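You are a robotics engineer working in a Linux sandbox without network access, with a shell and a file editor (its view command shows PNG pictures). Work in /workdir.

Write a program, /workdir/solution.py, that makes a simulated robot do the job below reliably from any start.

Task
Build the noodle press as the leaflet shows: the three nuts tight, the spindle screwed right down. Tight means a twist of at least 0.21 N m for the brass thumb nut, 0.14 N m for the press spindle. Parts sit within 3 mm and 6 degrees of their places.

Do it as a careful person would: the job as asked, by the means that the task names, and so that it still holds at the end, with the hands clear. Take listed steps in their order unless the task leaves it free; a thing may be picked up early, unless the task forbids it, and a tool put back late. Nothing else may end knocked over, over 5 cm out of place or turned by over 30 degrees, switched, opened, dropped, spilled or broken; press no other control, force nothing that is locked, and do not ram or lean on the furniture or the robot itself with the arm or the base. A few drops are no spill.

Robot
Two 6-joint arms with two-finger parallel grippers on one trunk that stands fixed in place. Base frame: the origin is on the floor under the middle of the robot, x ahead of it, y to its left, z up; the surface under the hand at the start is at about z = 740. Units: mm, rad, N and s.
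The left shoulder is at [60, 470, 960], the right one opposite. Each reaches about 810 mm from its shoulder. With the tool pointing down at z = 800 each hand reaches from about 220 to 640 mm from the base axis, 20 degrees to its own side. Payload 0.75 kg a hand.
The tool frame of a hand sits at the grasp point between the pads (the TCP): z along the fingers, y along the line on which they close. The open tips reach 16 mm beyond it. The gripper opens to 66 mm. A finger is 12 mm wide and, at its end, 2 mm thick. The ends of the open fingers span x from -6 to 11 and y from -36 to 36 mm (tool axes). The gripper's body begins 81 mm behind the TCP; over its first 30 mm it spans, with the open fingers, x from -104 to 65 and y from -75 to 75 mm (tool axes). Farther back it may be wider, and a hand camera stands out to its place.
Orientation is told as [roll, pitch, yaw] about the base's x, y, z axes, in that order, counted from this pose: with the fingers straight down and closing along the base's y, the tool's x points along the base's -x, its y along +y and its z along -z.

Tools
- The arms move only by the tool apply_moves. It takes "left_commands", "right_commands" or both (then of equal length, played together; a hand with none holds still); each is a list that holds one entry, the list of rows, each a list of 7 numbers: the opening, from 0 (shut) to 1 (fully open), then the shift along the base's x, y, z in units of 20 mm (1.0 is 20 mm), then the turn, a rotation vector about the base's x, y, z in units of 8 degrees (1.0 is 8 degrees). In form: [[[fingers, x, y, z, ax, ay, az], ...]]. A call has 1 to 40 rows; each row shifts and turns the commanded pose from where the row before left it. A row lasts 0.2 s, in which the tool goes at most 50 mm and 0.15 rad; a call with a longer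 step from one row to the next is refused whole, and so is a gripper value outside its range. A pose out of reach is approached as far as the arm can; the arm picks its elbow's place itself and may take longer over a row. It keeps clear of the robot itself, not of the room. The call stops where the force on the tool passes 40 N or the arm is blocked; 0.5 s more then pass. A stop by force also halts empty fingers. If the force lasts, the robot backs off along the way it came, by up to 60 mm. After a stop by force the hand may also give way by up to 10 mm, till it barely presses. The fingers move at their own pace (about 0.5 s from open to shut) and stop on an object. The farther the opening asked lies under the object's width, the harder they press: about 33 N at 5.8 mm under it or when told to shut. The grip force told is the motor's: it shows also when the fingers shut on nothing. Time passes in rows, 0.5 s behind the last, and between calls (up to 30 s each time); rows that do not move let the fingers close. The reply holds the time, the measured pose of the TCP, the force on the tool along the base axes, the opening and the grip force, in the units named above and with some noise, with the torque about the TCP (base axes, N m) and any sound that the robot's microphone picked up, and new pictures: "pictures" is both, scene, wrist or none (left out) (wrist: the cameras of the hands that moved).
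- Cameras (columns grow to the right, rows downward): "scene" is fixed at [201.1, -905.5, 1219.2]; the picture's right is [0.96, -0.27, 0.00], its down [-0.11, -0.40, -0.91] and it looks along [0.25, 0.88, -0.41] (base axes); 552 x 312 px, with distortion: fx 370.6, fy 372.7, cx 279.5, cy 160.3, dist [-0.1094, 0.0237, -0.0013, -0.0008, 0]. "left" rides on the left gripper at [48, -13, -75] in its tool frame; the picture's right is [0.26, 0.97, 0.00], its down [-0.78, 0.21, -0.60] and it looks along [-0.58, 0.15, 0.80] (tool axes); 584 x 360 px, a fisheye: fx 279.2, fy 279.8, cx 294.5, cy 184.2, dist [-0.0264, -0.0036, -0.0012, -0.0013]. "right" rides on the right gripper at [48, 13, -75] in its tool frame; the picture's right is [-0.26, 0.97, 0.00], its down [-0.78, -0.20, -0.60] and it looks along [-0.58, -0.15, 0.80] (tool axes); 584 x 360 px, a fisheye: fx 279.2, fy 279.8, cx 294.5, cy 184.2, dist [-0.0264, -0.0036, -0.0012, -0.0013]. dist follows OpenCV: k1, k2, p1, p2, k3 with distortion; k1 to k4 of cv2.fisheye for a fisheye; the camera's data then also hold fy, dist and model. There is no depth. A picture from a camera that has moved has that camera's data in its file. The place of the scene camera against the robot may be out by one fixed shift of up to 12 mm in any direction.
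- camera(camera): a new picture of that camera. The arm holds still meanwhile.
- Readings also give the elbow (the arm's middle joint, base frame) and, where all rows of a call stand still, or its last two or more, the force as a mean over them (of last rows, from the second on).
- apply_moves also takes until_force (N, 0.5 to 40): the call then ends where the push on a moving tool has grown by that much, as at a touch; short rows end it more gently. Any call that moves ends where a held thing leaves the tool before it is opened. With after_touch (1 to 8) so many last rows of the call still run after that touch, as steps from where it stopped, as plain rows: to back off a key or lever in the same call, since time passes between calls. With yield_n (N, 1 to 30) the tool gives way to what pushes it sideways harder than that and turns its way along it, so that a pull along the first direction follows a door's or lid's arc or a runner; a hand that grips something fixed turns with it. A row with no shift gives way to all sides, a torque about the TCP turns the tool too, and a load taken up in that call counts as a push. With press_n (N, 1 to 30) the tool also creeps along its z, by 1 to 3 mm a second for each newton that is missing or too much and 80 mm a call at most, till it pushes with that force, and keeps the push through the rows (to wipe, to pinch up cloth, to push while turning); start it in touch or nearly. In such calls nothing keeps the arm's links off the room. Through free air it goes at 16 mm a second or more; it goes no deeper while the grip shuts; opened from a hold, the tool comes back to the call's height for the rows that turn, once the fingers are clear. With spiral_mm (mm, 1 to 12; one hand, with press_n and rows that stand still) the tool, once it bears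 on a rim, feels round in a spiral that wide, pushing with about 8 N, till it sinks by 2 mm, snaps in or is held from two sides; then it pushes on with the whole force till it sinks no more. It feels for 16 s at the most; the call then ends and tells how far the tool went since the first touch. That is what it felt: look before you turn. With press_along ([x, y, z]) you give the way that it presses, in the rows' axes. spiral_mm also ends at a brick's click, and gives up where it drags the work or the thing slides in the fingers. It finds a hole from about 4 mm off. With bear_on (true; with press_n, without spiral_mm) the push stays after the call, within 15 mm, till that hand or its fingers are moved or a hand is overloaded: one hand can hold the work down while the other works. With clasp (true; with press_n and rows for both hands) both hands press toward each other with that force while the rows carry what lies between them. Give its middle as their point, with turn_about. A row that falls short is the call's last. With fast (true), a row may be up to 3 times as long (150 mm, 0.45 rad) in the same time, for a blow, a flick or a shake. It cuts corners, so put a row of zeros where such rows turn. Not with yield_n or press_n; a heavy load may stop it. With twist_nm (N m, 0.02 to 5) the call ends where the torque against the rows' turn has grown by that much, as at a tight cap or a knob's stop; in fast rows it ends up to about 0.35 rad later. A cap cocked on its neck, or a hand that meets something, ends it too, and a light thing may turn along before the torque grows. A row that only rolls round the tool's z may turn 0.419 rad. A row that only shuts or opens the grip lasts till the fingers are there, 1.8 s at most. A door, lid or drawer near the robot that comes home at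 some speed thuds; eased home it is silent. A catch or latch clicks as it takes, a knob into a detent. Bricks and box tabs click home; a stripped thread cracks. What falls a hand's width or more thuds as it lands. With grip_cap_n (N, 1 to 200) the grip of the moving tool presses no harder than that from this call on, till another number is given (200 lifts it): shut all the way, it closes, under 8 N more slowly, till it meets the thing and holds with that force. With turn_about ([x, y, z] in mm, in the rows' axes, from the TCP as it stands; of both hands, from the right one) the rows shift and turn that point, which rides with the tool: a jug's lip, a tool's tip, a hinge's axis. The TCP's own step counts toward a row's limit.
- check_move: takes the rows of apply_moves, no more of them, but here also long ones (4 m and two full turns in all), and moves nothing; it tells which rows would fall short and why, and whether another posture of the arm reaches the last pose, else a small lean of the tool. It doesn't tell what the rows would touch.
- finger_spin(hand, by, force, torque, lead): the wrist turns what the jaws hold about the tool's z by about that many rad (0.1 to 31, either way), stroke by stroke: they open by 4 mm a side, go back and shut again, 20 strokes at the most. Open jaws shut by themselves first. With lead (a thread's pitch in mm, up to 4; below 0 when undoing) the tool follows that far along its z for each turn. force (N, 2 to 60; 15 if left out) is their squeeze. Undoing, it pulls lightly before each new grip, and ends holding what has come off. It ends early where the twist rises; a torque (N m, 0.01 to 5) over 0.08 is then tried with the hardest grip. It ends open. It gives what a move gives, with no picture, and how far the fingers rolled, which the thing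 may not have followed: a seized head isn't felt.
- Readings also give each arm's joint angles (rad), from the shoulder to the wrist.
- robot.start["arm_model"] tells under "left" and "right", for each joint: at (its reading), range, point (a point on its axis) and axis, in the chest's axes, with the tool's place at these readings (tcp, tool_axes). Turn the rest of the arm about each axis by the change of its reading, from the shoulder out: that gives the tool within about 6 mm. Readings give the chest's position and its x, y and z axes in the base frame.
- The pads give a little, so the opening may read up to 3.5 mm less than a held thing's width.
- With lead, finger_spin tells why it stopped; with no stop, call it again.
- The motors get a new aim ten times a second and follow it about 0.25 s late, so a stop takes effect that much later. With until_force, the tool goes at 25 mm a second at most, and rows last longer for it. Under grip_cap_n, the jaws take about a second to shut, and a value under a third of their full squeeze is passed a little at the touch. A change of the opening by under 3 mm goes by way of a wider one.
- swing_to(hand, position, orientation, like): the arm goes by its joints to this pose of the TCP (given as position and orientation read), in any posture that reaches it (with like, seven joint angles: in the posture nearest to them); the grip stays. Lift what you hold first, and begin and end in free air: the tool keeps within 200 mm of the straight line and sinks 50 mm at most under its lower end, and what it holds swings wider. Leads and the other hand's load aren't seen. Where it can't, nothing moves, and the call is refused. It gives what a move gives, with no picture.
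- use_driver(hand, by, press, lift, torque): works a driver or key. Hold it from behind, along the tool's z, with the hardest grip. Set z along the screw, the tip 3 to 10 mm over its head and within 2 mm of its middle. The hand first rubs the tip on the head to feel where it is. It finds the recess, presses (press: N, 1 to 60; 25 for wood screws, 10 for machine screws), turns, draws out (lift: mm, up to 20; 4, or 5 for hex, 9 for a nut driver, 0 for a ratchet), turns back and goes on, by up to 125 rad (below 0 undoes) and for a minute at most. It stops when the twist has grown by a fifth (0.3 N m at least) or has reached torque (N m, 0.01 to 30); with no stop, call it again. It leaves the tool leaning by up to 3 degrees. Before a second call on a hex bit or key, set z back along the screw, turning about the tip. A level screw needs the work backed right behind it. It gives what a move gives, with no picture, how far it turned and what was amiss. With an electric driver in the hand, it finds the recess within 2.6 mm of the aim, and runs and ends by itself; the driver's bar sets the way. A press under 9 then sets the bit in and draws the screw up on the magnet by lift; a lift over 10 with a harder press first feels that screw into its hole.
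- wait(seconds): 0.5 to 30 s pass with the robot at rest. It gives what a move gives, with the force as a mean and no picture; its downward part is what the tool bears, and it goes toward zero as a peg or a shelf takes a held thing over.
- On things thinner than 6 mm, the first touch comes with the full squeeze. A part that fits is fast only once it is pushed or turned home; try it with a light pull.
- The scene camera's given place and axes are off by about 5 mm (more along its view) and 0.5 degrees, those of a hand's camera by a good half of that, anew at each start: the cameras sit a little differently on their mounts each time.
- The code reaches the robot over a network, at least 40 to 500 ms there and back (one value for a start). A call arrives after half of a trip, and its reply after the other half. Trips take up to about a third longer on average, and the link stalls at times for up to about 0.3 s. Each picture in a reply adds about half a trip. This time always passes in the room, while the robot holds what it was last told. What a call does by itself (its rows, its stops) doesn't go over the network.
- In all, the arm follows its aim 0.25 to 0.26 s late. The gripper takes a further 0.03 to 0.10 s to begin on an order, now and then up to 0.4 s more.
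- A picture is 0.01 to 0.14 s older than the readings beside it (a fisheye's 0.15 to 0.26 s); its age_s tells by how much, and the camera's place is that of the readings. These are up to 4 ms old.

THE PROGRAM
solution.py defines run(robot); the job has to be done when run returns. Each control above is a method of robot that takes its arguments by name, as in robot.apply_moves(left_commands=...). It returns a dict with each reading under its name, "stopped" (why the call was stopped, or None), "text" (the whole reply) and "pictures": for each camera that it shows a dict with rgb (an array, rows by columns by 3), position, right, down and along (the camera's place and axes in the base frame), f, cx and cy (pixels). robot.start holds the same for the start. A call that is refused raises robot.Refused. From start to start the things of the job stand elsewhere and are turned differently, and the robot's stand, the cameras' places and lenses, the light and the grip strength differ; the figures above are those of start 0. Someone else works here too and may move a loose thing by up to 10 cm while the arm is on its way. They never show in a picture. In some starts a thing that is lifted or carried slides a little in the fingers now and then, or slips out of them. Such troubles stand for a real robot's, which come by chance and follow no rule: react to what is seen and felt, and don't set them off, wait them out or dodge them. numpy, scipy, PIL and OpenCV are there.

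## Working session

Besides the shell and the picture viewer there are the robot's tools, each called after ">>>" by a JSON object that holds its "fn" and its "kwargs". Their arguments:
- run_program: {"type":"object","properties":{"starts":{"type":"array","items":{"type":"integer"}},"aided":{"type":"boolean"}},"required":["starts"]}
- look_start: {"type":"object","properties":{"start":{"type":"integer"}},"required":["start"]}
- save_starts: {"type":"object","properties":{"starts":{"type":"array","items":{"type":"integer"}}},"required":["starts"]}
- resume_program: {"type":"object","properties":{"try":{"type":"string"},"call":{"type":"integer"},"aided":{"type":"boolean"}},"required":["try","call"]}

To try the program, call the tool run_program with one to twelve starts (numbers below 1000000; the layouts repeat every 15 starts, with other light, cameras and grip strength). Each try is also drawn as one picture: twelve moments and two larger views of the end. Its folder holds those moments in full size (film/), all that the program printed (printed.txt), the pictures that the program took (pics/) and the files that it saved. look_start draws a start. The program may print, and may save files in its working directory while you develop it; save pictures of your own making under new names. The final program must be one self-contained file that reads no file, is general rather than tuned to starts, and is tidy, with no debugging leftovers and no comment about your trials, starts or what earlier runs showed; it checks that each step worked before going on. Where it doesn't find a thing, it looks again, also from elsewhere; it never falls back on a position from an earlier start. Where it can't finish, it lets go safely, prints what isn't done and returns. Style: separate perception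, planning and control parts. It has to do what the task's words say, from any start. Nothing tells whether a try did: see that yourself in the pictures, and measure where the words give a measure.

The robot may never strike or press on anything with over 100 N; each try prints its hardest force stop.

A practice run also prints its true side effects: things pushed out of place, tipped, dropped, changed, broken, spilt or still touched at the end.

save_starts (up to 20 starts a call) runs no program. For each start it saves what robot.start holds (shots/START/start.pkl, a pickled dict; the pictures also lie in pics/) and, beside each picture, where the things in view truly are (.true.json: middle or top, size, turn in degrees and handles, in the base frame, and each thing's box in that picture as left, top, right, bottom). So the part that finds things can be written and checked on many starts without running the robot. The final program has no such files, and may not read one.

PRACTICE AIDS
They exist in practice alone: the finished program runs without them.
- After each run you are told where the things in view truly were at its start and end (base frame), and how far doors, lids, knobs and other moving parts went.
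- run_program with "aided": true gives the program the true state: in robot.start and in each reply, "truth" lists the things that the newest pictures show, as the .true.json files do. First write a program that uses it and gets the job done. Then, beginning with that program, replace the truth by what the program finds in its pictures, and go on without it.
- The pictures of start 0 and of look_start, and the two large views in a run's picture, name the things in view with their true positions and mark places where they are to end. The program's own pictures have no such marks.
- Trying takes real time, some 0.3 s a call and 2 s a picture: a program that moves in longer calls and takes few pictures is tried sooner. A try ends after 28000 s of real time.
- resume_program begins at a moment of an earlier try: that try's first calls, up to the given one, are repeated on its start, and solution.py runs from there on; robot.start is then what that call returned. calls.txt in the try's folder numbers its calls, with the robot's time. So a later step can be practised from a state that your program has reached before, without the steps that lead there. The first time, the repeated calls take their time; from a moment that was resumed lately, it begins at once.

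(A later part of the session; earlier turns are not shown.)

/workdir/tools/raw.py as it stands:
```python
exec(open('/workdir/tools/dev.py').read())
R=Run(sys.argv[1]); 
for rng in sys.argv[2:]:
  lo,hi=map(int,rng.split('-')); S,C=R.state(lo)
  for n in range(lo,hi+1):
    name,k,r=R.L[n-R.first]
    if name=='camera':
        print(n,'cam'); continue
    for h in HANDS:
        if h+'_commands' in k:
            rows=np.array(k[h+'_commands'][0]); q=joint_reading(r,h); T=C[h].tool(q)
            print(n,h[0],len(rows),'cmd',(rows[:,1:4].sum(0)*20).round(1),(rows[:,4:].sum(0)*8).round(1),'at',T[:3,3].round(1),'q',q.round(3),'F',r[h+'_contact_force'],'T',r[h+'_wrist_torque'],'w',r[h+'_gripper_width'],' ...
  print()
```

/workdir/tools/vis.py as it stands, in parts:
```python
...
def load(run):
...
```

```bash
cd /workdir; python tools/tr.py 021_start76 4 | cut -c1-260 | head -90; python tools/raw.py 021_start76 158-200 | cut -c1-230; python - <<'E'
import pickle
s=pickle.load(open('/workdir/shots/0/start.pkl','rb'))
for h in ('left','right'):
    print([ (j['range']) for j in s['arm_model'][h]['joints']] if 'joints' in s['arm_model'][h] else s['arm_model'][h])
E
```

```text
54 132s DRAG right 1 (-120,8,0) (376,-23.8)
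70 167s DRAG right 2 (-8,16,0) (367.5,-26.7)
156 346s CARRY left long (609.1,46.8,770) t0.0 err(1.1,4.8,0) t0 lean 36>36 w18 to (323,97,740) DOWN drop 0
163 371s close True w16.8 miss (0.7,-0.6,1.6)(0,-0.3,0.1)
166 380s held 0.52 long (332.7,95.9,1025.9) t6.1 err(-1.3,4.9,-0.1) t3 slid (2,0.3,-1.3)(0.3,3.4,-0.2)
169 387s let go, miss (1.1,-0.3,210.4)(0,0,-1) w16.8
172 390s track 0.00 long (323.1,97.2,770) t0.0 err(22.1,-67.8,11) t90
172 390s !! SETBACK the long did not stay where it was set down
172 390s RECOVER [323.1 97.2 740. ]
182 406s track 0.49 foot (374.3,-34,813.3) t0.1 err(1.3,3,-0.7) t0
182 406s CARRY right long (323.1,97.2,770) t0.0 err(22.1,-67.8,11) t90 lean 12>12 w18 to (412,-93,753) drop 15
185 421s track 0.04 long (323.1,97.2,770) t0.0 err(22.1,-67.8,11) t90
185 421s !! SETBACK the long is not where it was
196 436s track 07 long (323.1,97.2,770) t0.0 err(22.1,-67.8,11) t90
196 436s hint 0.30 long (405,-100.2,833.4) t8.5 err(103,-61.2,50.4) t0 gap (-3.3,-1.3,50.8)(5.6,-6.4,0.2)
196 436s CARRY right long (405,-100.2,833.4) t8.5 err(103,-61.2,50.4) t0 lean 8>0 w18 to (412,-96,753) drop 20
199 457s track 0.18 long (405,-100.2,833.4) t8.5 err(103,-61.2,50.4) t0
199 457s !! SETBACK the long is not where it was
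209 478s track 0.57 spindle (479.3,-171,782) t0.0 err(2.3,2,0) t0
209 478s track 0.06 long (405,-100.2,833.4) t8.5 err(103,-61.2,50.4) t0
209 478s hint 0.10 long (417.4,-97.7,789.9) t5.7 err(11.4,-122.7,6.9) t0 gap (4.1,-2,7)(3.5,4.4,-0.1)
235 518s stopped: stopped in row 8 (left hand): the force on the tool passed its limit at 47 N (the readings are from after the stop) ['0.34', '08'] {}
235 518s !! SETBACK the arms were stopped while looking round
534 1210s SCREW nut (406.2,27.6,891.1) t0.5 err(0.2,2.6,0.1) t0
605 1361s SCREW nut (301.3,-34.8,890.6) t0.3 err(-1.7,4.2,-0.4) t0
675 1509s SCREW nut (411.2,-93.9,890.9) t0.2 err(2.2,2.1,-0.1) t0
761 1681s SCREW spindle (373.3,-34.8,902) t0.5 err(0.3,1.2,-1) t0
892 1937s END cpu 198 rss 249
158 cam
159 l 9 cmd [-2.1  2.7 -4.1] [0.4 0.2 0.1] at [606.9  49.4 825.8] q [ 0.67  1.01  0.82 -0.01  0.66 -0.  ] F [1.0, -1.4, -0.8] T [-0.03, 0.02, 0.02] w 40.2 
160 l 8 cmd [ 0.4 -1.3  2. ] [-0.3 -0.2 -0. ] at [606.7  48.4 827.4] q [ 0.67  1.01  0.82 -0.01  0.67 -0.  ] F [-2.9, 2.0, -0.6] T [-0.05, -0.03, -0.02] w 40.2 
161 l 8 cmd [  0.1  -0.2 -39.5] [ 0.2  0.3 -0. ] at [608.4  48.6 799.4] q [ 0.67  1.06  0.83 -0.02  0.6   0.  ] F [-5.3, 3.7, 1.9] T [0.06, 0.05, -0.04] w 40.2 
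162 l 8 cmd [ 0.7 -0.6  6.5] [-0.2 -0.3  0. ] at [607.2  47.1 796.9] q [ 0.67  1.06  0.83 -0.01  0.6   0.  ] F [-1.5, 1.5, 0.9] T [-0.04, -0.01, 0.02] w 40.2 
163 l 1 cmd [0. 0. 0.] [0. 0. 0.] at [608.   47.5 797.3] q [ 0.67  1.06  0.83 -0.02  0.6   0.  ] F [1.8, -1.0, 0.0] T [0.04, 0.02, 0.0] w 16.8 
164 l 40 cmd [-289.    45.7    5.5] [ 19.2  11.4 110.5] at [ 334.5   91.6 1042.7] q [ 1.12  0.77  0.54 -0.5   2.19  2.11] F [3.1, -8.2, 0.5] T [-0.06, 0.03, -0.08] w 16.8 
165 l 5 cmd [2.6 4.3 5. ] [0.3 0.1 0. ] at [ 334.3   97.9 1052.1] q [ 1.12  0.74  0.56 -0.51  2.19  2.1 ] F [-0.2, 0.7, -2.0] T [0.0, 0.01, 0.05] w 16.8 
166 cam
167 l 10 cmd [-10.9  -1.6 -27.3] [ 5.3 -2.  -1.1] at [ 322.8   95.4 1023. ] q [ 1.16  0.74  0.71 -0.55  2.14  2.15] F [2.0, -4.8, -0.7] T [-0.04, 0.03, -0.01] w 16.8 
168 l 8 cmd [0.8 1.3 0. ] [-0.1 -0.6 -0. ] at [ 323.6   97.9 1024.2] q [ 1.16  0.73  0.73 -0.56  2.13  2.16] F [-0.4, 2.0, -3.0] T [-0.03, -0.05, 0.0] w 16.8 
169 l 7 cmd [ -0.1  -1.1 -19.5] [ 0.1 -0.3  0.2] at [ 324.7   96.3 1003.8] q [ 1.16  0.73  0.8  -0.54  2.07  2.21] F [3.5, -7.1, 1.3] T [0.07, -0.02, -0.03] w 16.8 
170 l 1 cmd [0. 0. 0.] [0. 0. 0.] at [ 324.6   96.7 1003.3] q [ 1.16  0.73  0.8  -0.54  2.07  2.21] F [3.0, -7.6, 1.2] T [0.05, 0.1, 0.0] w 32.0 
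171 l 6 cmd [ 1.5 -2.2 45. ] [-0.9 -0.3 -0.4] at [ 324.9   96.6 1055.9] q [ 1.16  0.74  0.59 -0.59  2.2   2.1 ] F [-3.3, 7.9, -2.5] T [-0.05, 0.04, -0.03] w 32.0 
172 cam
173 l 1 cmd [0. 0. 0.] [0. 0. 0.] at [ 325.3   96.1 1054.7] q [ 1.16  0.74  0.6  -0.59  2.19  2.1 ] F [1.8, -2.1, 1.2] T [-0.04, -0.06, -0.04] w 41.9 
174 l 2 cmd [-0.3  1.5 40.5] [ 0.  -0.1 -0. ] at [ 325.2   96.1 1054.7] q [ 1.16  0.74  0.6  -0.59  2.2   2.1 ] F [1.2, -2.6, 0.2] T [0.01, -0.05, -0.03] w 41.9 
175 l 15 cmd [ 74.1 -78.8 125.2] [-64.6  -7.8  20.1] at [ 325.2   96.7 1051.4] q [ 1.16  0.74  0.61 -0.59  2.19  2.1 ] F [2.1, -8.3, 1.8] T [0.05, 0.0, 0.02] w 66.0 
176 cam
177 l 31 cmd [-131.1  160.1   -1.6] [  53.8    1.6 -149.4] at [ 190.4  258.  1053.6] q [ 0.89 -0.85  2.45  0.25  0.78 -0.92] F [-0.4, -1.0, -2.5] T [-0.03, -0.03, 0.05] w 66.0 
178 cam
179 l 11 cmd [167.7 129.5  -0.2] [ -4.3  -3.6 -49.8] at [ 356.4  385.  1062.8] q [-0.14  0.04  1.77  0.76  1.82 -2.72] F [-3.4, -1.1, -1.5] T [-0.03, -0.02, 0.09] w 66.0 
180 cam
181 l 13 cmd [ 86.2 102.3 -17.8] [ 13.6 -20.7 -56.4] at [ 392.4  423.  1054.5] q [-0.13  0.26  1.46  0.56  2.02 -3.06] F [-4.6, -0.6, -0.7] T [-0.03, -0.02, 0.11] w 66.0 
182 cam
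183 l 30 cmd [-191.9   19.4   44.3] [-36.7  20.3 147.9] at [ 237.8  433.9 1095.6] q [-1.87 -1.34  2.66  1.32  2.19 -1.92] F [-0.1, 1.1, 0.0] T [-0.06, 0.05, 0.07] w 66.0 
184 r 29 cmd [   1.8  528.7 -186.4] [  8. -10.  56.] at [324.9 101.3 838.4] q [ 1.15  1.07  0.56 -0.05  1.32  0.03] F [-0.6, 0.6, 0.1] T [0.02, 0.0, 0.01] w 40.5 
185 cam
186 r 1 cmd [0. 0. 0.] [0. 0. 0.] at [325.4 101.6 835.4] q [ 1.15  1.07  0.58 -0.05  1.3   0.04] F [2.7, 5.3, 1.1] T [-0.06, 0.04, 0.01] w 50.4 
187 r 2 cmd [-0.5 -1.8 43.8] [ 0.7 -0.3 -0.3] at [322.6  97.2 863.6] q [ 1.15  1.05  0.52 -0.04  1.4   0.04] F [-0.9, 0.3, -2.8] T [0.02, -0.04, -0.01] w 50.4 
188 r 21 cmd [  -2.3 -528.4  137.2] [ -8.7  10.4 -55.5] at [ 329.9 -421.2 1027.9] q [ 0.2  -0.26  1.96 -0.05  1.47  0.06] F [3.1, 1.4, 0.1] T [0.0, -0.05, 0.04] w 50.4 
189 l 23 cmd [  67.3 -418.   -29.4] [-50.4  -1.9 102.2] at [ 242.8  427.2 1096.9] q [-1.71 -1.39  2.67  1.34  2.03 -1.82] F [-0.2, 0.4, 1.2] T [0.04, 0.03, -0.01] w 66.0 
190 cam
191 l 15 cmd [ -6.2 126.6  11.8] [ 35.8   3.2 -61.4] at [ 234.5  554.  1107.7] q [-1.1  -0.36  2.03  0.72  2.   -2.99] F [-1.1, -2.4, -0.6] T [0.05, -0.02, 0.02] w 66.0 
192 cam
193 l 18 cmd [-124.1   39.    -8.8] [  9.9  10.2 -89.3] at [ 224.4  553.1 1105.5] q [-1.09 -0.35  2.02  0.67  2.04 -3.06] F [-0.1, -2.9, -1.7] T [0.02, -0.02, 0.06] w 66.0 
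194 cam
195 l 11 cmd [168.7 130.7  -0.2] [ -4.2  -3.6 -49.6] at [ 266.1  567.5 1102.9] q [-0.94 -0.17  1.88  0.68  2.04 -3.06] F [-2.1, -2.4, -0.4] T [0.06, 0.01, 0.04] w 66.0 
196 cam
197 l 19 cmd [-105.1  123.5   26.5] [-7.2 -1.1 94.8] at [ 164.1  689.3 1129.5] q [-1.86 -0.55  2.13  0.95  1.65 -2.39] F [-0.4, 1.5, 1.4] T [-0.03, 0.04, -0.04] w 66.0 
198 r 21 cmd [  81.4  325.9 -127.8] [ 4.3 -8.2 32.2] at [ 405.1 -103.2  893. ] q [ 0.84  0.51  1.42 -0.07  1.1   0.16] F [-1.4, -1.4, 0.4] T [0.06, -0.02, 0.03] w 40.5 
199 cam
200 r 1 cmd [0. 0. 0.] [0. 0. 0.] at [ 406.2 -102.3  893.2] q [ 0.83  0.51  1.42 -0.07  1.09  0.16] F [0.6, 0.9, -0.1] T [0.01, 0.01, 0.03] w 50.4 

{'at': [0.86429, 0.04904, 0.0, 1.44967, 0.00035, 1.66365, 0.86202], 'range': [[-3.05433, 3.05433], [-1.81514, 1.22173], [0.0, 0.0], [0.03491, 3.10669], [-3.05433, 3.05433], [-1.8326, 2.19911], [-3.05433, 3.05433]], 'point': [[60.0, 470.0, -48.0], [60.0, 470.0, 0.0], [60.0, 470.0, 0.0], [108.2, 413.6, 296.7], [237.7, 261.8, 311.1], [302.4, 186.0, 318.3], [301.0, 187.6, 213.6]], 'axis': [[0.0, 0.0, -1.0], [0.7606, 0.6492, 0.0], [0.0, 0.0, 0.0], [0.7606, 0.6492, 0.0], [-0.6475, 0.7586, -0.0719], [0.7606, 0.6492, -0.0003], [0.0138, -0.0157, 0.9998]], 'slides': [False, False, False, False, False, False, False], 'tcp': [299.8, 189.1, 118.6], 'tool_axes': [[-0.9999, 0.0013, 0.013], [0.0015, 0.9999, 0.0157], [-0.013, 0.0157, -0.9998]]}
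{'at': [0.8971, 0.24662, 0.0, 1.28386, 0.00244, 1.63188, 0.88942], 'range': [[-3.05433, 3.05433], [-1.81514, 1.22173], [0.0, 0.0], [0.03491, 3.10669], [-3.05433, 3.05433], [-1.8326, 2.19911], [-3.05433, 3.05433]], 'point': [[60.0, -470.0, -48.1], [60.0, -470.0, 0.0], [60.0, -470.0, 0.0], [141.7, -367.6, 276.4], [266.4, -211.5, 284.5], [328.7, -133.4, 288.5], [327.1, -134.9, 183.8]], 'axis': [[0.0, 0.0, 1.0], [-0.7816, 0.6238, 0.0], [0.0, 0.0, 0.0], [-0.7816, 0.6238, 0.0], [0.6233, 0.7809, 0.0403], [-0.7816, 0.6237, 0.0024], [-0.0148, -0.0147, -0.9998]], 'slides': [False, False, False, False, False, False, False], 'tcp': [325.8, -136.3, 88.8], 'tool_axes': [[-0.9999, -0.007, 0.0141], [-0.0072, 0.9999, -0.0146], [-0.014, -0.0147, -0.9998]]}
```

```bash
cd /workdir; python tools/tr.py 021_start82 337-357 | cut -c1-260; python tools/raw.py 021_start82 344-356 | cut -c1-230; cat dev/instr.py
```

```text
337 876s track 0.60 foot (402.2,-61.2,814.2) t0.3 err(-3.8,-3.2,0.2) t0
337 876s seated 0.68 bridge (402.6,-61.3,878.7) t0.7 err(-3,-4.5,0.7) t0 gap (0.6,-0.2,1.2)(1,0.1,0.3)
337 876s state, cpu 99
337 876s CARRY left nut (452.8,176.5,757.5) t0.0 err(-1.2,-2.5,0.5) t0 lean 12>12 w28 to (386,8,883) drop 0
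340 887s track 0.54 nut (451.8,176.7,757.1) t0.0 err(-2.2,-2.3,0.1) t0
344 897s close True w27.4 miss (0.6,-1,0.4)(-0.1,0.2,0.2)
345 903s enter
346 903s held 0.57 nut (386.7,8.5,913.5) t0.3 err(-3.3,-2.5,0.5) t0 slid (1,0.2,-1.9)(0.1,0.1,0)
346 903s track 0.65 foot (401.7,-60.3,815) t0.1 err(-4.3,-2.3,1) t0
346 903s seat gap (-1.3,-0.1,-22.3)(0,-0.2,0) miss (1.5,-0.5,-0.1)(0.1,0.3,0.1) w27.4
349 912s push, miss (0.2,0.2,1.6)(-0.1,0.1,0)
350 914s wiggle, miss (0.9,-0.6,5.2)(-0.5,-0.3,0)
352 918s held 0.58 nut (385.3,8.4,893.7) t0.5 err(-3.7,-2.6,0.7) t0 slid (0.3,-0.1,-0.2)(0.3,1,-0.1)
352 918s track 0.65 foot (401.7,-60.2,815.4) t0.1 err(-4.3,-3.2,1.4) t0
352 918s seat gap (0.3,0,-2.1)(-0.3,-0.3,0) miss (0.4,-0.6,5)(-0.4,-0.4,0) w27.4
352 918s entered
353 920s let go, miss (1.5,-3.2,8.7)(-0.9,-0.5,0) w27.4
356 924s track 0.69 foot (401.8,-60.2,814.9) t0.3 err(-4.2,-3.2,0.9) t0
356 924s seated 0.01 nut (385.5,8.2,892.1) t2.1 err(-27.5,-6.8,132.1) t0 gap (-0.4,-0.2,0.8)(-1.2,1.5,0)
356 924s !! SETBACK the nut does not sit in its place
356 924s RECOVER [402.2 -61.2 814.2]
344 l 1 cmd [0. 0. 0.] [0. 0. 0.] at [453.1 174.9 768.8] q [ 0.64  0.65  1.65  0.05  0.64 -0.25] F [-0.1, -0.5, -0.2] T [0.01, -0.05, 0.02] w 27.4 
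345 l 21 cmd [ -67.9 -166.   161.1] [-0.8 -1.  -5.9] at [387.7   6.4 924.1] q [ 0.96  0.66  1.05 -0.03  1.21  0.02] F [2.2, -3.1, -0.2] T [0.03, 0.04, 0.0] w 27.4 
346 cam
347 l 10 cmd [-1.5 -0.  -9.4] [ 0.1 -0.1 -0.1] at [384.5   6.7 914. ] q [ 0.97  0.66  1.09 -0.04  1.17  0.02] F [-0.7, 0.5, -1.6] T [-0.04, 0.0, -0.01] w 27.4 
348 l 8 cmd [1.6 0.  0.5] [-0.  -0.1  0.1] at [386.4   7.9 913.2] q [ 0.97  0.66  1.09 -0.04  1.17  0.01] F [0.7, 0.2, -1.7] T [-0.05, 0.0, 0.0] w 27.4 
349 l 8 cmd [-0.2 -1.2  1.1] [-0.1  0.1  0.1] at [386.3   7.  916.3] q [ 0.96  0.66  1.08 -0.03  1.18  0.02] F [-1.1, 0.9, -1.3] T [0.01, 0.0, -0.04] w 27.4 
350 l 8 cmd [ -1.    1.1 -22.5] [ 0.6  0.5 -0.2] at [387.    6.1 904.5] q [ 0.97  0.66  1.11 -0.04  1.13  0.02] F [1.1, -0.9, 0.5] T [-0.01, 0.09, 0.01] w 27.4 
351 l 15 cmd [ 0.4 -0.6  7. ] [-0.6 -0.4  0. ] at [386.5   6.1 904.2] q [ 0.97  0.66  1.11 -0.04  1.13  0.02] F [-2.2, 3.0, -0.7] T [-0.08, -0.01, -0.02] w 27.4 
352 cam
353 l 2 cmd [ 1.9 -2.6 10. ] [-0.7 -0.5  0. ] at [387.6   3.5 910. ] q [ 0.97  0.66  1.1  -0.03  1.14  0.02] F [2.1, -2.7, -0.3] T [0.08, 0.02, 0.01] w 27.4 
354 l 1 cmd [0. 0. 0.] [0. 0. 0.] at [388.3   3.9 910.1] q [ 0.97  0.66  1.1  -0.04  1.14  0.02] F [-0.3, -0.3, -0.6] T [-0.06, 0.03, 0.02] w 38.2 
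355 l 6 cmd [-0.7  1.9 37.1] [-0.  -0.1  0.4] at [387.2   5.5 938.6] q [ 0.97  0.65  1.02 -0.04  1.25  0.02] F [1.3, -0.9, -3.1] T [-0.06, -0.07, -0.02] w 38.2 
356 cam



# ---- development instrumentation
import base64 as _b64, zlib as _zlib
np.set_printoptions(suppress=True, linewidth=220, precision=1)
_R = [None]; _F = open("trace.txt", "w"); _cpu = [_time.process_time()]
_NAMES = {'iron press foot':FOOT,'catch dish':DISH,'long steel sleeve':LONG_SLEEVE,'short black sleeve':SHORT_SLEEVE,'red cup holder':HOLDER,'brass noodle cup':CUP,'piston':PISTON,'blue bridge':BRIDGE,'brass thumb nut':NUT,'press spindle':SPINDLE}
def _say(*a):
    r = _R[0]; print("%4d %6.1f" % (r.n, r.t), *a, file=_F, flush=True)
def _v(x, d=1): return "(" + ",".join("%.*f" % (d, t) for t in x) + ")"
def _tw(t): return _v(t[3:]) + _v(np.degrees(t[:3]))
def _true(thing):
    best = None
    for t in _R[0].truth or []:
        if _NAMES.get(t["name"]) is thing.kind:
            c = np.array(t["centre"], float)
            if thing.kind in (HOLDER, BRIDGE): c = c - rot_z(np.radians(t["yaw"])) @ [0, 17.6, 0]
            d = thing.middle - c
            if best is None or length(d) < length(best[0]): best = d, t
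    return "" if best is None else " err%s t%s" % (_v(best[0]), best[1]["tilt"])
def _wrap(cls, name, before=None, after=None):
    f = getattr(cls, name)
    def g(*a, **k):
        if before: before(*a, **k)
        r = f(*a, **k)
        if after: after(r, *a, **k)
        return r
    setattr(cls, name, g)
_lean = lambda T: round(np.degrees(np.arccos(min(1, -T[2, 2]))))
def _th(t): return "%s %s t%.1f" % (t.kind.name, _v(t.middle), np.degrees(tilt_of(t.T))) + _true(t)
_wrap(Scene, "track", after=lambda r, s, views, thing, *a, **k: _say("    track %.2f" % r, _th(thing)))
_wrap(Scene, "track_held", after=lambda r, s, view, part, in_hand, *a: _say("    held %.2f" % r, _th(part), "slid", _tw(twist_between(in_hand, inverse(view.tool) @ part.T))))
_wrap(Scene, "track_seated", after=lambda r, s, view, part, seat, *a: _say("    seated %.2f" % r, _th(part), "gap", _tw(twist_between(seat, part.T))))
_wrap(Scene, "track_screw", after=lambda r, s, view, part, lowest: _say("    screw %.2f" % r, _th(part), "gap", _tw(twist_between(lowest, part.T))))
_wrap(Scene, "sighting_over", after=lambda r, s, views, kind, seat, *a: _say("    hint %.2f" % r[0], _th(r[1]), "gap", _tw(twist_between(seat, r[1].T))))
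_wrap(Job, "tighten", before=lambda s, arm, *a: _TW.clear(), after=lambda r, s, arm, *a: _say("   tighten %.2f" % r, " ".join(_TW), "miss", _tw(arm.miss)))
_TW = []
_wrap(Arm, "read", after=lambda r, s, reply: _TW.append("%.2f:%.2f:%.1f" % (SIDE[s.hand] * s.q[5], s.twist, s.width)))
_wrap(Job, "pull", after=lambda r, s, arm, tool, shift: _say("   pulled", _v(r), "of", _v(shift)))
_wrap(Job, "sight_seat", after=lambda r, s, arm, *a: _say("   seat gap", _tw(r), "miss", _tw(arm.miss), "w%.1f" % arm.width))
_wrap(Job, "carry_out", before=lambda s, c: _say("CARRY", c.hand, _th(c.part), "lean %d>%d" % (_lean(c.take.T @ c.grip.tool), _lean(c.put.T @ c.grip.tool)), "w%.0f" % c.grip.width, "to", _v(c.put.T[:3, 3], 0), "DOWN" * (c.step is SET_DOWN), "drop", c.put.drop))
_wrap(Job, "draw_foot", before=lambda s, d: _say("DRAG", d.hand, d.rod, _v(d.shift), _v(d.track[-1])))
_wrap(Job, "screw", before=lambda s, p: _say("SCREW", _th(p)))
_wrap(Job, "recover", before=lambda s: _say("RECOVER", s.focus), after=lambda r, s: [_say("   known", _th(t)) for t in s.scene.foot.group + s.scene.loose])
_wrap(Job, "push_in", before=lambda s, arm, *a: _say("  push, miss", _tw(arm.miss)))
_wrap(Job, "enter", before=lambda s, *a: _say("  enter"), after=lambda r, s, *a: _say("  entered"))
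_wrap(Arm, "close_on", after=lambda r, s, w: _say("   close", r, "w%.1f" % s.width, "miss", _tw(s.miss)))
_wrap(Arm, "rows_wiggle", before=lambda s, *a: _say("   wiggle, miss", _tw(s.miss)))
_wrap(Job, "withdraw", before=lambda s, arm, *a: _say("   let go, miss", _tw(arm.miss), "w%.1f" % arm.width))
_wrap(Setback, "__init__", before=lambda s, *a: _say("!! SETBACK", *a))
_play = play
def play(rows, **options):
    r = _play(rows, **options)
    if options: _say("   stroke", [("%.2f" % a.roll, "%.2f" % a.twist, "w%.1f" % a.width, _tw(a.miss)) for a in rows], options)
    if r: _say("   stopped:", r, ["%.2f" % a.twist for a in rows], options)
    return r
def _snapshot(job):
    D = dumpstate(job.scene, {h: a.calibration for h, a in job.arms.items()})
    for h in D["C"]:
        p = D["C"][h]["picture"]; D["C"][h]["picture"] = {**p, "rgb": cv2.imencode(".jpg", np.asarray(p["rgb"]))[1]}
    D["arms"] = {h: {k: v for k, v in vars(a).items() if k not in ("robot", "calibration", "load")} for h, a in job.arms.items()}
    D["job"] = {k: v for k, v in vars(job).items() if k not in ("arms", "scene", "planner", "tight", "recover")}
    D["tight"] = [job.scene.foot.riders.index(p) for p in job.tight if p in job.scene.foot.riders]
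    _pickle.dump(D, open("state_%04d.pk" % _R[0].n, "wb"))
    _say("state, cpu %.0f" % (_time.process_time() - _cpu[0]))
_wrap(Job, "next_step", before=_snapshot)
def run(robot):
    r = _R[0] = _Logged(robot)
    try:
        if _RESUME:
            D = _pickle.loads(_zlib.decompress(_b64.b64decode(_RESUME)))
            scene, C = loadstate(D)
            r.start = {**robot.start, "pictures": {h: C[h].picture for h in HANDS}}
            if "left_position" not in r.start: r.start.update(D["last"])
            job = Job(r); job.scene = scene; r.n = D["n"]
            for h, a in job.arms.items(): vars(a).update(D["arms"][h]); a.calibration = C[h]; a.sent = a.goal, a.command
            vars(job).update(D["job"]); job.planner = Planner(scene, C); job.tight = [scene.foot.riders[i] for i in D["tight"]]
            recover = job.recover
            def first(): job.recover = recover
            job.recover = first
        else:
            job = Job(r)
        _HOOK(job)
        job.run()
    except Exception:
        _tb.print_exc(); _say(_tb.format_exc()); print(_tb.format_exc()[-900:])
    import resource; _say("END cpu %.0f" % _time.process_time(), "rss", resource.getrusage(0).ru_maxrss // 1024)
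def _HOOK(job): pass
```

```bash
cd /workdir; python tools/tr.py 021_start82 356-460 | grep -v "held\|seat gap\|push\|wiggle\|track.*foot" | cut -c1-200 | head -90
```

```text
356 924s seated 0.01 nut (385.5,8.2,892.1) t2.1 err(-27.5,-6.8,132.1) t0 gap (-0.4,-0.2,0.8)(-1.2,1.5,0)
356 924s !! SETBACK the nut does not sit in its place
356 924s RECOVER [402.2 -61.2 814.2]
367 951s track 0.01 nut (385.5,8.2,892.1) t2.1 err(-27.5,-6.8,132.1) t0
367 951s hint 0.02 nut (388.7,8.4,905) t4.7 err(-24.3,-6.6,145) t0 gap (1.6,0.5,14.1)(1.8,4.3,-0.1)
367 951s hint 0.01 nut (352.4,-109.7,880.7) t5.3 err(-60.6,-124.7,120.7) t0 gap (0.1,-1.2,-10.3)(-3.8,3.6,0)
367 951s hint 0.01 nut (472.7,-81.9,881.6) t0.2 err(59.7,-96.9,121.6) t0 gap (2.1,-1.6,-9.4)(-0.1,0.2,0)
395 1022s track 0.70 nut (592.5,145.3,758.7) t0.0 err(-2.5,-2.7,1.7) t0
395 1022s track 0.63 nut (637.1,94,758) t0.0 err(-1.9,-4,1) t0
395 1022s track 0.59 spindle (646.2,-227.6,782.7) t0.0 err(-2.8,-5.6,0.7) t0
395 1022s hint 0.00 nut (385.6,7.3,877.3) t5.1 err(-27.4,-7.7,117.3) t0 gap (-1.5,-0.4,-13.7)(1.1,4.9,0.1)
395 1022s hint 0.00 nut (351,-111.4,877.5) t2.5 err(-62,-126.4,117.5) t0 gap (-0.9,-1.8,-13.5)(2.4,0.9,-0.1)
395 1022s hint 0.02 nut (472.1,-82.9,877.4) t7.6 err(59.1,-97.9,117.4) t0 gap (0.8,-1.7,-13.5)(3.9,6.5,0.1)
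395 1022s state, cpu 130
395 1022s CARRY left nut (592.5,145.3,758.7) t0.0 err(-2.5,-2.7,1.7) t0 lean 12>12 w28 to (386,8,884) drop 0
398 1064s track 0.49 nut (590.5,145.6,756.1) t0.0 err(-4.5,-2.4,-0.9) t0
402 1073s close True w27.7 miss (0.3,1,2.3)(-0.2,-0.4,0)
403 1079s enter
419 1116s entered
420 1118s let go, miss (1.7,0.2,9.5)(-0.6,-0.4,0.6) w27.7
423 1122s seated 0.58 nut (384.2,7.9,889.6) t3.0 err(-4.8,-3.1,-1.4) t0 gap (-0.8,-1,-1.5)(-1.4,2.4,0)
423 1122s state, cpu 149
423 1122s CARRY left nut (637.1,94,758) t0.0 err(-1.9,-4,1) t0 lean 36>36 w28 to (350,-108,884) drop 0
425 1161s track 0.64 nut (636.1,94.9,756.8) t0.0 err(-2.9,-3.1,-0.2) t0
430 1173s close True w27.8 miss (2.1,-3.1,5.3)(-0.5,-0.2,-0.2)
431 1180s enter
441 1200s entered
442 1202s let go, miss (0.1,-1.1,3.4)(-0.6,0,0.3) w27.8
445 1206s seated 0.67 nut (352,-108.9,891.2) t0.2 err(-3,-2.9,0.2) t0 gap (0.4,-1.7,-1.1)(0,0.1,0)
445 1206s state, cpu 258
445 1206s !! SETBACK no way to take the nut to its place
445 1206s RECOVER [401. -60.2 815.1]
456 1264s track 0.50 nut (410.8,12.1,759.9) t1.6 err(-2.2,-2.9,-0.1) t0
456 1264s state, cpu 529
456 1264s CARRY left nut (410.8,12.1,759.9) t1.6 err(-2.2,-2.9,-0.1) t0 lean 36>36 w28 to (356,96,750) DOWN drop 0
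459 1308s track 0.56 nut (408.4,12.1,759.8) t1.4 err(-4.6,-2.9,-0.2) t0
```

```bash
cd /workdir; python tools/tr.py 021_start87 4 | cut -c1-220 | head -120; cat src/20_models.py
```

```text
27 41s CARRY right long (380.8,-88.3,770) t0.0 err(-1.2,-2.3,0) t0 lean 0>0 w18 to (403,-254,750) DOWN drop 0
30 80s track 0.39 long (380.7,-89.1,770.5) t0.0 err(-1.3,-3.1,0.5) t0
33 86s close True w17.4 miss (-1,-0.1,-2.1)(0.3,-0.1,-0.2)
34 88s stopped: stopped in row 9 (right hand): the held thing left the tool ['02'] {}
34 88s !! SETBACK the right arm was stopped in row 9 (right hand): the held thing left the tool
88 216s DRAG right 1 (-200,72,0) (359.1,-85)
210 469s CARRY left holder (607.4,250.7,754) t0.0 err(-0.7,0.1,0) t0 lean 24>24 w10 to (350,-96,812) drop 15
290 645s track 0.53 foot (347.4,-94.7,813) t0.2 err(-3.6,0.3,-1) t0
290 645s seat gap (-3,-0.8,-73.5)(-1.2,3.3,-1) miss (0.5,0.2,5.7)(-0.5,-0.2,0.2) w9.7
290 645s wiggle, miss (0.5,0.2,5.7)(-0.5,-0.2,0.2)
291 649s stopped: stopped in row 10 (left hand): the held thing left the tool ['0.03'] {}
291 649s !! SETBACK the left arm was stopped in row 10 (left hand): the held thing left the tool
291 649s RECOVER [349.8 -96.1 813.5]
303 680s track 0.61 foot (349.6,-97.7,814.5) t0.2 err(-1.4,-2.7,0.5) t0
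303 680s track 0.57 short (273.6,-213.7,763.1) t0.0 err(-1.4,-3.7,1.1) t0
303 680s hint 0.07 holder (350.8,-95.2,804.4) t4.6 err(-18.1,-13.4,30.4) t17 gap (1.4,2,-12.6)(-3.5,3,0.6)
303 680s !! SETBACK no way to take the holder to its place
333 759s track 0.63 nut (520.2,130.9,756.2) t0.0 err(-1.8,-1.1,-0.8) t0
333 759s track 0.70 nut (448.9,65.5,757) t0.0 err(-1.1,-1.5,0) t0
333 759s track 0.68 short (274,-213.8,763.5) t0.0 err(-1,-3.8,1.5) t0
333 759s track 0.57 holder (365.7,-86.5,769.8) t19.5 err(-3.2,-4.8,-4.2) t17
333 759s !! SETBACK no way to take the holder to its place
366 826s CARRY left holder (367.1,-84.9,772.6) t19.5 err(-1.8,-3.2,-1.4) t17 lean 38>24 w17 to (349,-97,813) drop 0
370 847s track 0.71 holder (368,-80,775.6) t17.3 err(-0.9,1.7,1.6) t17
373 852s track 0.71 holder (368.4,-80.4,777.3) t16.7 err(-0.6,1.3,3.3) t17
380 866s close True w17.5 miss (2.6,-1.5,9.9)(-0.6,-0.3,0.3)
381 874s stopped: stopped in row 33 (left hand): the held thing left the tool ['06'] {}
381 874s !! SETBACK the left arm was stopped in row 33 (left hand): the held thing left the tool
583 1294s CARRY left nut (521.1,131.9,757.9) t0.0 err(-0.9,-0.1,0.9) t0 lean 0>0 w28 to (308,66,750) DOWN drop 0
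591 1313s close True w27.6 miss (1.1,-0.1,2.3)(-0.1,-0.1,0)
593 1319s held 0.47 nut (306.7,66.8,784) t0.9 err(-1.3,-0.2,-2) t2 slid (0.8,0.2,0.9)(0.3,-0.8,0)
596 1326s let go, miss (-0.2,-0.5,1.9)(0.2,0,0) w27.6
599 1329s track 0.51 nut (308.3,65.5,755.6) t0.0 err(-1.7,-0.5,-1.4) t0
599 1329s !! SETBACK no way to take the nut to its place
624 1395s seated 0.69 nut (366.1,-165.4,890.9) t0.6 err(-0.9,-2.4,-0.1) t0 gap (0.8,0.3,-1.1)(0.1,0.8,0)
624 1395s SCREW nut (281.6,-76.7,891.3) t0.4 err(-3.4,0.3,-0.7) t27
627 1405s track 0.68 foot (349.8,-98,814.8) t0.5 err(-1.2,-3,0.8) t0
627 1405s screw 0.20 nut (282.1,-79.2,880.6) t0.5 err(-2.9,-2.2,-11.4) t27 gap (0.3,-1.2,-1.7)(0,0.1,0.1)
627 1405s !! SETBACK the nut is not on its thread
655 1473s SCREW nut (401.7,-49.3,890.6) t0.2 err(-0.3,-2.3,-0.4) t0
732 1636s SCREW nut (364.5,-167.2,890.8) t0.5 err(-2.5,-4.2,-0.2) t0
802 1779s SCREW nut (281.7,-76.7,890.3) t0.6 err(-2.3,-2.7,-0.7) t0
892 1963s SCREW spindle (348.8,-98.2,902.1) t0.3 err(-1.2,-3.2,-0.9) t0
994 2140s END cpu 218 rss 248


# ======================================================================================
# The things of the job: their shapes, and where they are
# ======================================================================================

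TABLE_Z, BOARD_Z = 740.0, 750.0
INSET, OUTSET = 0.2, 0.05
OUTWARDS = np.vstack([circle(12) + 2 * Z, circle(12) - 2 * Z])


def cone_span(start, way, radii, z, near, far):
    """The stretch of each ray, within near and far, that lies inside a cone about the z axis."""
    flare = (radii[1] - radii[0]) / (z[1] - z[0])
    radius, growth = radii[0] + flare * (start[:, 2] - z[0]), flare * way[:, 2]
    a = way[:, 0] ** 2 + way[:, 1] ** 2 - growth ** 2 + 1e-12
    b = start[:, 0] * way[:, 0] + start[:, 1] * way[:, 1] - radius * growth
    square = b * b - a * (start[:, 0] ** 2 + start[:, 1] ** 2 - radius ** 2)
    root = np.sqrt(np.maximum(square, 0))
    first, second = (-b - root) / a, (-b + root) / a
    enter = np.where((a > 0) | (growth > 0), first, -np.inf)
    leave = np.where((a > 0) | (growth <= 0), second, np.inf)
    return np.maximum(enter, near), np.where(square < 0, -np.inf, np.minimum(leave, far))


def steps_between(a, b, spacing, least=1):
    count = max(least, int(round(float(length(np.atleast_1d(np.subtract(b, a)))) / spacing)))
    return a + np.multiply.outer((np.arange(count) + 0.5) / count, np.subtract(b, a))


def ring(radius, z, spacing):
    return circle(max(8, int(TURN * radius / spacing))) * radius + [0, 0, z]


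class Tube:
    """A cylinder or cone about its own z axis, with a bore that ends at `floor`."""

    def __init__(self, radius, z, bore=0.0, floor=None, at=np.eye(4), ends=(0, 1)):
        self.radii, self.bores, self.z = np.ones(2) * radius, np.ones(2) * bore, z
        self.bore_z = (z[0] if floor is None else floor, z[1])
        self.at, self.back, self.ends = at, inverse(at), ends
        self.middle = carried(at, Z * np.mean(z))

    def edges(self, eye, spacing):
        eye = carried(self.back, eye)
        rims = [(r[i], z[i]) for r, z in ((self.radii, self.z), (self.bores, self.bore_z)) for i in self.ends if r[i]]
        points = [ring(r, z, spacing) for r, z in rims]
        tangents = [p[:, [1, 0, 2]] * [-1 / r, 1 / r, 0] for p, (r, _) in zip(points, rims)]
        height = self.z[1] - self.z[0]
        cosine = (self.radii[0] + (self.radii[1] - self.radii[0]) / height * (eye[2] - self.z[0])) / (length(eye[:2]) + 1e-9)
        if abs(cosine) < 1:
            along = max(spacing, spacing * length(eye) / (length(eye[:2]) + 1e-9))
            for side in (1, -1) if height > along / 2 else ():
                angle = heading(eye) + side * math.acos(cosine)
                low, high = (np.array([r * math.cos(angle), r * math.sin(angle), z]) for r, z in zip(self.radii, self.z))
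                points.append(steps_between(low, high, along))
                tangents.append(np.tile(unit(high - low), (len(points[-1]), 1)))
        return carried(self.at, np.vstack(points + [np.zeros((0, 3))])), np.vstack(tangents + [np.zeros((0, 3))]) @ self.at[:3, :3].T

    def hides(self, points, eye):
        start = carried(self.back, points)
        way = carried(self.back, eye) - start
        low, high = ((z - start[:, 2]) / (way[:, 2] + 1e-12) for z in (self.z[0] - OUTSET, self.z[1] + OUTSET))
        near, far = np.maximum(np.minimum(low, high), 0), np.minimum(np.maximum(low, high), 1)
        near, far = cone_span(start, way, self.radii - INSET, self.z, near, far)
        if not self.bores[1]:
            return far > near
        enter, leave = cone_span(start, way, self.bores + INSET, self.bore_z, near, far)
        lowest = start[:, 2] + np.minimum(near * way[:, 2], far * way[:, 2])
        floored = lowest < self.bore_z[0] - INSET if self.bore_z[0] > self.z[0] else False
        return (far > near) & ((enter > near) | (leave < far) | floored)

    def skin(self, spacing):
        walls = [(self.radii, self.z)] + [(self.bores, self.bore_z)] * int(self.bores[1] > 10)
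        rings = [rz for r, z in walls for rz in np.linspace((r[0], z[0]), (r[1], z[1]), 2 + int((z[1] - z[0]) / spacing))]
        faces = [(self.bores[0] * (self.bore_z[0] == self.z[0]), self.radii[0], self.z[0] - 0.1), (self.bores[1], self.radii[1], self.z[1] + 0.1)]
        rings += [(r, z) for inner, outer, z in faces for r in steps_between(inner, outer, spacing)]
        return carried(self.at, np.vstack([ring(r, z, spacing) for r, z in rings]))


class Block:
    """A box; its edges count only along the given axes."""

    def __init__(self, low, high, at=np.eye(4), axes=(0,)):
        self.low, self.high = np.array(low, float), np.array(high, float)
        self.at, self.back, self.axes = at, inverse(at), axes
        self.middle = carried(at, (self.low + self.high) / 2)

    def edges(self, eye, spacing):
        corners = grid(*zip(self.low, self.high))
        lines = [(c, axis) for axis in self.axes for c in corners if c[axis] == self.low[axis]]
        points = [steps_between(c, c + np.eye(3)[axis] * (self.high - self.low), spacing) for c, axis in lines]
        tangents = [np.tile(self.at[:3, axis], (len(p), 1)) for p, (_, axis) in zip(points, lines)]
        return carried(self.at, np.vstack(points)), np.vstack(tangents)

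    def hides(self, points, eye):
        start = carried(self.back, points)
        way = carried(self.back, eye) - start + 1e-12
        margin = np.array([INSET, INSET, -OUTSET])
        a, b = (self.low + margin - start) / way, (self.high - margin - start) / way
        return np.minimum(np.maximum(a, b).min(1), 1) > np.maximum(np.minimum(a, b).max(1), 0)

    def skin(self, spacing):
        low, high = self.low - 0.1 * Z, self.high + 0.1 * Z
        points = grid(*(np.linspace(a, b, 2 + int((b - a) / spacing)) for a, b in zip(low, high)))
        return carried(self.at, points[((points == low) | (points == high)).any(1)])


class Kind:
    """A sort of thing: its solids about the middle of its underside, and its symmetry.

    `spokes` tells how often it repeats about its axis (0: it is round), `either_way` that both ends are alike,
    and `rests` at which tilts (degrees) it can lie on a table.
    """

    def __init__(self, name, solids, colour, count=1, spokes=0, either_way=False, rests=(0,), grain=3.5):
        self.name, self.solids, self.colour, self.count, self.rests = name, solids, colour, count, rests
        self.spokes, self.either_way = spokes, either_way
        skins = [solid.skin(grain) for solid in solids]
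        self.skin, self.pieces = np.vstack(skins), [skin[np.unique((skin @ OUTWARDS.T).argmax(0))] for skin in skins]
        self.hull = self.skin[ConvexHull(self.skin).vertices]
        self.height, self.radius = self.skin[:, 2].max() - 0.1, length(self.skin[:, :2]).max()
        self.middle = Z * self.height / 2
        self.reach = length(self.skin - self.middle).max()

    def edges(self, eye, angle):
        """Points on the edges, about that angle apart as seen from the eye, and their tangents."""
        points, tangents = zip(*(solid.edges(eye, angle * max(60.0, length(solid.middle - eye))) for solid in self.solids))
        return np.vstack(points), np.vstack(tangents)

    def hides(self, points, eye):
        return np.any([solid.hides(points, eye) for solid in self.solids], 0)


ROD_CIRCLE, ROD_TOP, FOOT_RADIUS, FOOT_HEIGHT = 70.5, 149.4, 95.0, 13.0
SPOKES = [pose(rot_z(a)) for a in np.radians([90, 210, 330])]
RODS = [spoke @ pose(p=X * ROD_CIRCLE) for spoke in SPOKES]

FOOT = Kind("press foot", [Tube(FOOT_RADIUS, (0, FOOT_HEIGHT)), Tube(38.2, (FOOT_HEIGHT + 0.1, 15), 35.7, ends=(1,))]
            + [Tube(4, (FOOT_HEIGHT + 0.1, 95), at=rod, ends=(0,)) for rod in RODS]
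            + [Tube(4, (95, 147.3), at=rod, ends=()) for rod in RODS]
            + [Tube(3.25, (147.4, ROD_TOP), at=rod, ends=(1,)) for rod in RODS], "any", spokes=3, grain=5)
DISH = Kind("catch dish", [Tube((33.5, 44.4), (0, 23), (32.5, 41.9), floor=2.4)], "any", rests=(0, 180))
LONG_SLEEVE = Kind("long steel sleeve", [Tube(9.05, (0, 60), 4.6)], "any", 3, either_way=True, rests=(0, 90))
HOLDER = Kind("red cup holder", [Tube(39.2, (0, 8), 29.7)] + [Tube(13, (0, 8), 4.7, at=rod) for rod in RODS]
              + [Block((36, -8.8, 0), (63, 8.8, 8), spoke) for spoke in SPOKES], "red", spokes=3, either_way=True)
CUP = Kind("brass cup", [Tube(27.7, (0, 50), 25.4, floor=3), Tube(33.3, (28, 32), 27.65)], "brass", rests=(0, 79, 107, 180))
PISTON = Kind("piston", [Tube(24.55, (0, 12)), Tube(8, (12.1, 62))], "any", rests=(0, 108))
SHORT_SLEEVE = Kind("short black sleeve", [Tube(9.25, (0, 45), 4.6)], "dark", 3, either_way=True, rests=(0, 90))
BRIDGE = Kind("blue bridge", [Tube(15.15, (0, 24), 6.3)] + [Tube(13.1, (0, 9), 4.5, at=rod) for rod in RODS]
              + [Block((11, -8.9, 0), (63, 8.9, 9), spoke) for spoke in SPOKES], "blue", spokes=3, rests=(0, 180))
NUT = Kind("brass thumb nut", [Tube(14.5, (4, 15), 4.15), Tube(9, (0, 3.9), 4.15, ends=(0,))], "brass", 3, rests=(0, 90, 180))
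SPINDLE = Kind("press spindle", [Tube(4.8, (0, 15), ends=(0,)), Tube(5.8, (15, 28), ends=()), Tube(10.9, (28, 63)), Tube(10.1, (63.1, 64), ends=(1,)),
                                 Tube(6.5, (-50, 50), at=pose(rot_x(np.pi / 2), Z * 53.6))], "any", spokes=2, rests=(0, 86))
PARTS = [DISH, LONG_SLEEVE, HOLDER, CUP, PISTON, SHORT_SLEEVE, BRIDGE, NUT, SPINDLE]
SLEEVES = [LONG_SLEEVE, SHORT_SLEEVE]
SNUG_PARTS = [*SLEEVES, HOLDER, BRIDGE]

BOARD_HALF = np.array([165.0, 140.0])
BOARD = Kind("parts board", [Block((*-BOARD_HALF, 0), (*BOARD_HALF, BOARD_Z - TABLE_Z), axes=(0, 1))], "wood", spokes=2, grain=30)
PEGS = Kind("pegs", [Tube(3, (10, 22), at=pose(p=p)) for p in grid([-55, -120], [-20, 40, 100], [0])], "wood")
STAND = Kind("spindle stand", [Tube(12, (10, 32), 5.5, at=pose(p=(85, 95, 0)))], "wood")
LEAFLET = Kind("leaflet", [Block((0, -210, -1), (297, 210, 0), pose(rot_y(-1.085)), axes=(0, 1))], "paper", grain=12)
LEAFLET.pieces = [np.vstack([LEAFLET.skin[::7], grid([0, 140], np.linspace(-210, 210, 9), [0])])]
ROBOT_STAND = Kind("robot's stand", [Block((120, -560, 790), (165, 560, 840))]
                   + [Tube(90, (840, 930), at=pose(p=SHOULDER[hand] * [1, 1, 0])) for hand in HANDS], "dark", grain=15)

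FLAT = np.array([1e-4, 1e-4, 0.05, 2.0, 2.0, 0.05])


class Thing:
    """One thing, with its pose. Riders are the parts that have been mounted on it."""

    def __init__(self, kind, T, spread=FLAT):
        self.kind, self.T, self.riders = kind, T, []
        self.expect(spread)

    def expect(self, spread, frame=None):
        """Takes the pose as right within the spread, a twist about the frame's origin in the frame's axes."""
        frame = pose(p=self.T[:3, 3]) if frame is None else frame
        lever = np.block([[np.eye(3), np.zeros((3, 3))], [np.cross(np.eye(3), frame[:3, 3] - self.T[:3, 3]).T, np.eye(3)]])
        self.expected, self.firmness = self.T, np.kron(np.eye(2), frame[:3, :3].T) @ lever / np.array(spread)[:, None]

    def move_to(self, T):
        for rider in self.riders:
            rider.T = T @ inverse(self.T) @ rider.T
        self.T = T

    @property
    def group(self):
        return [self] + self.riders

    @property
    def middle(self):
        return carried(self.T, self.kind.middle)

    @property
    def skin(self):
        return carried(self.T, self.kind.skin)

    def hides(self, points, eye):
        back = inverse(self.T)
        return self.kind.hides(carried(back, points), carried(back, eye))
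```

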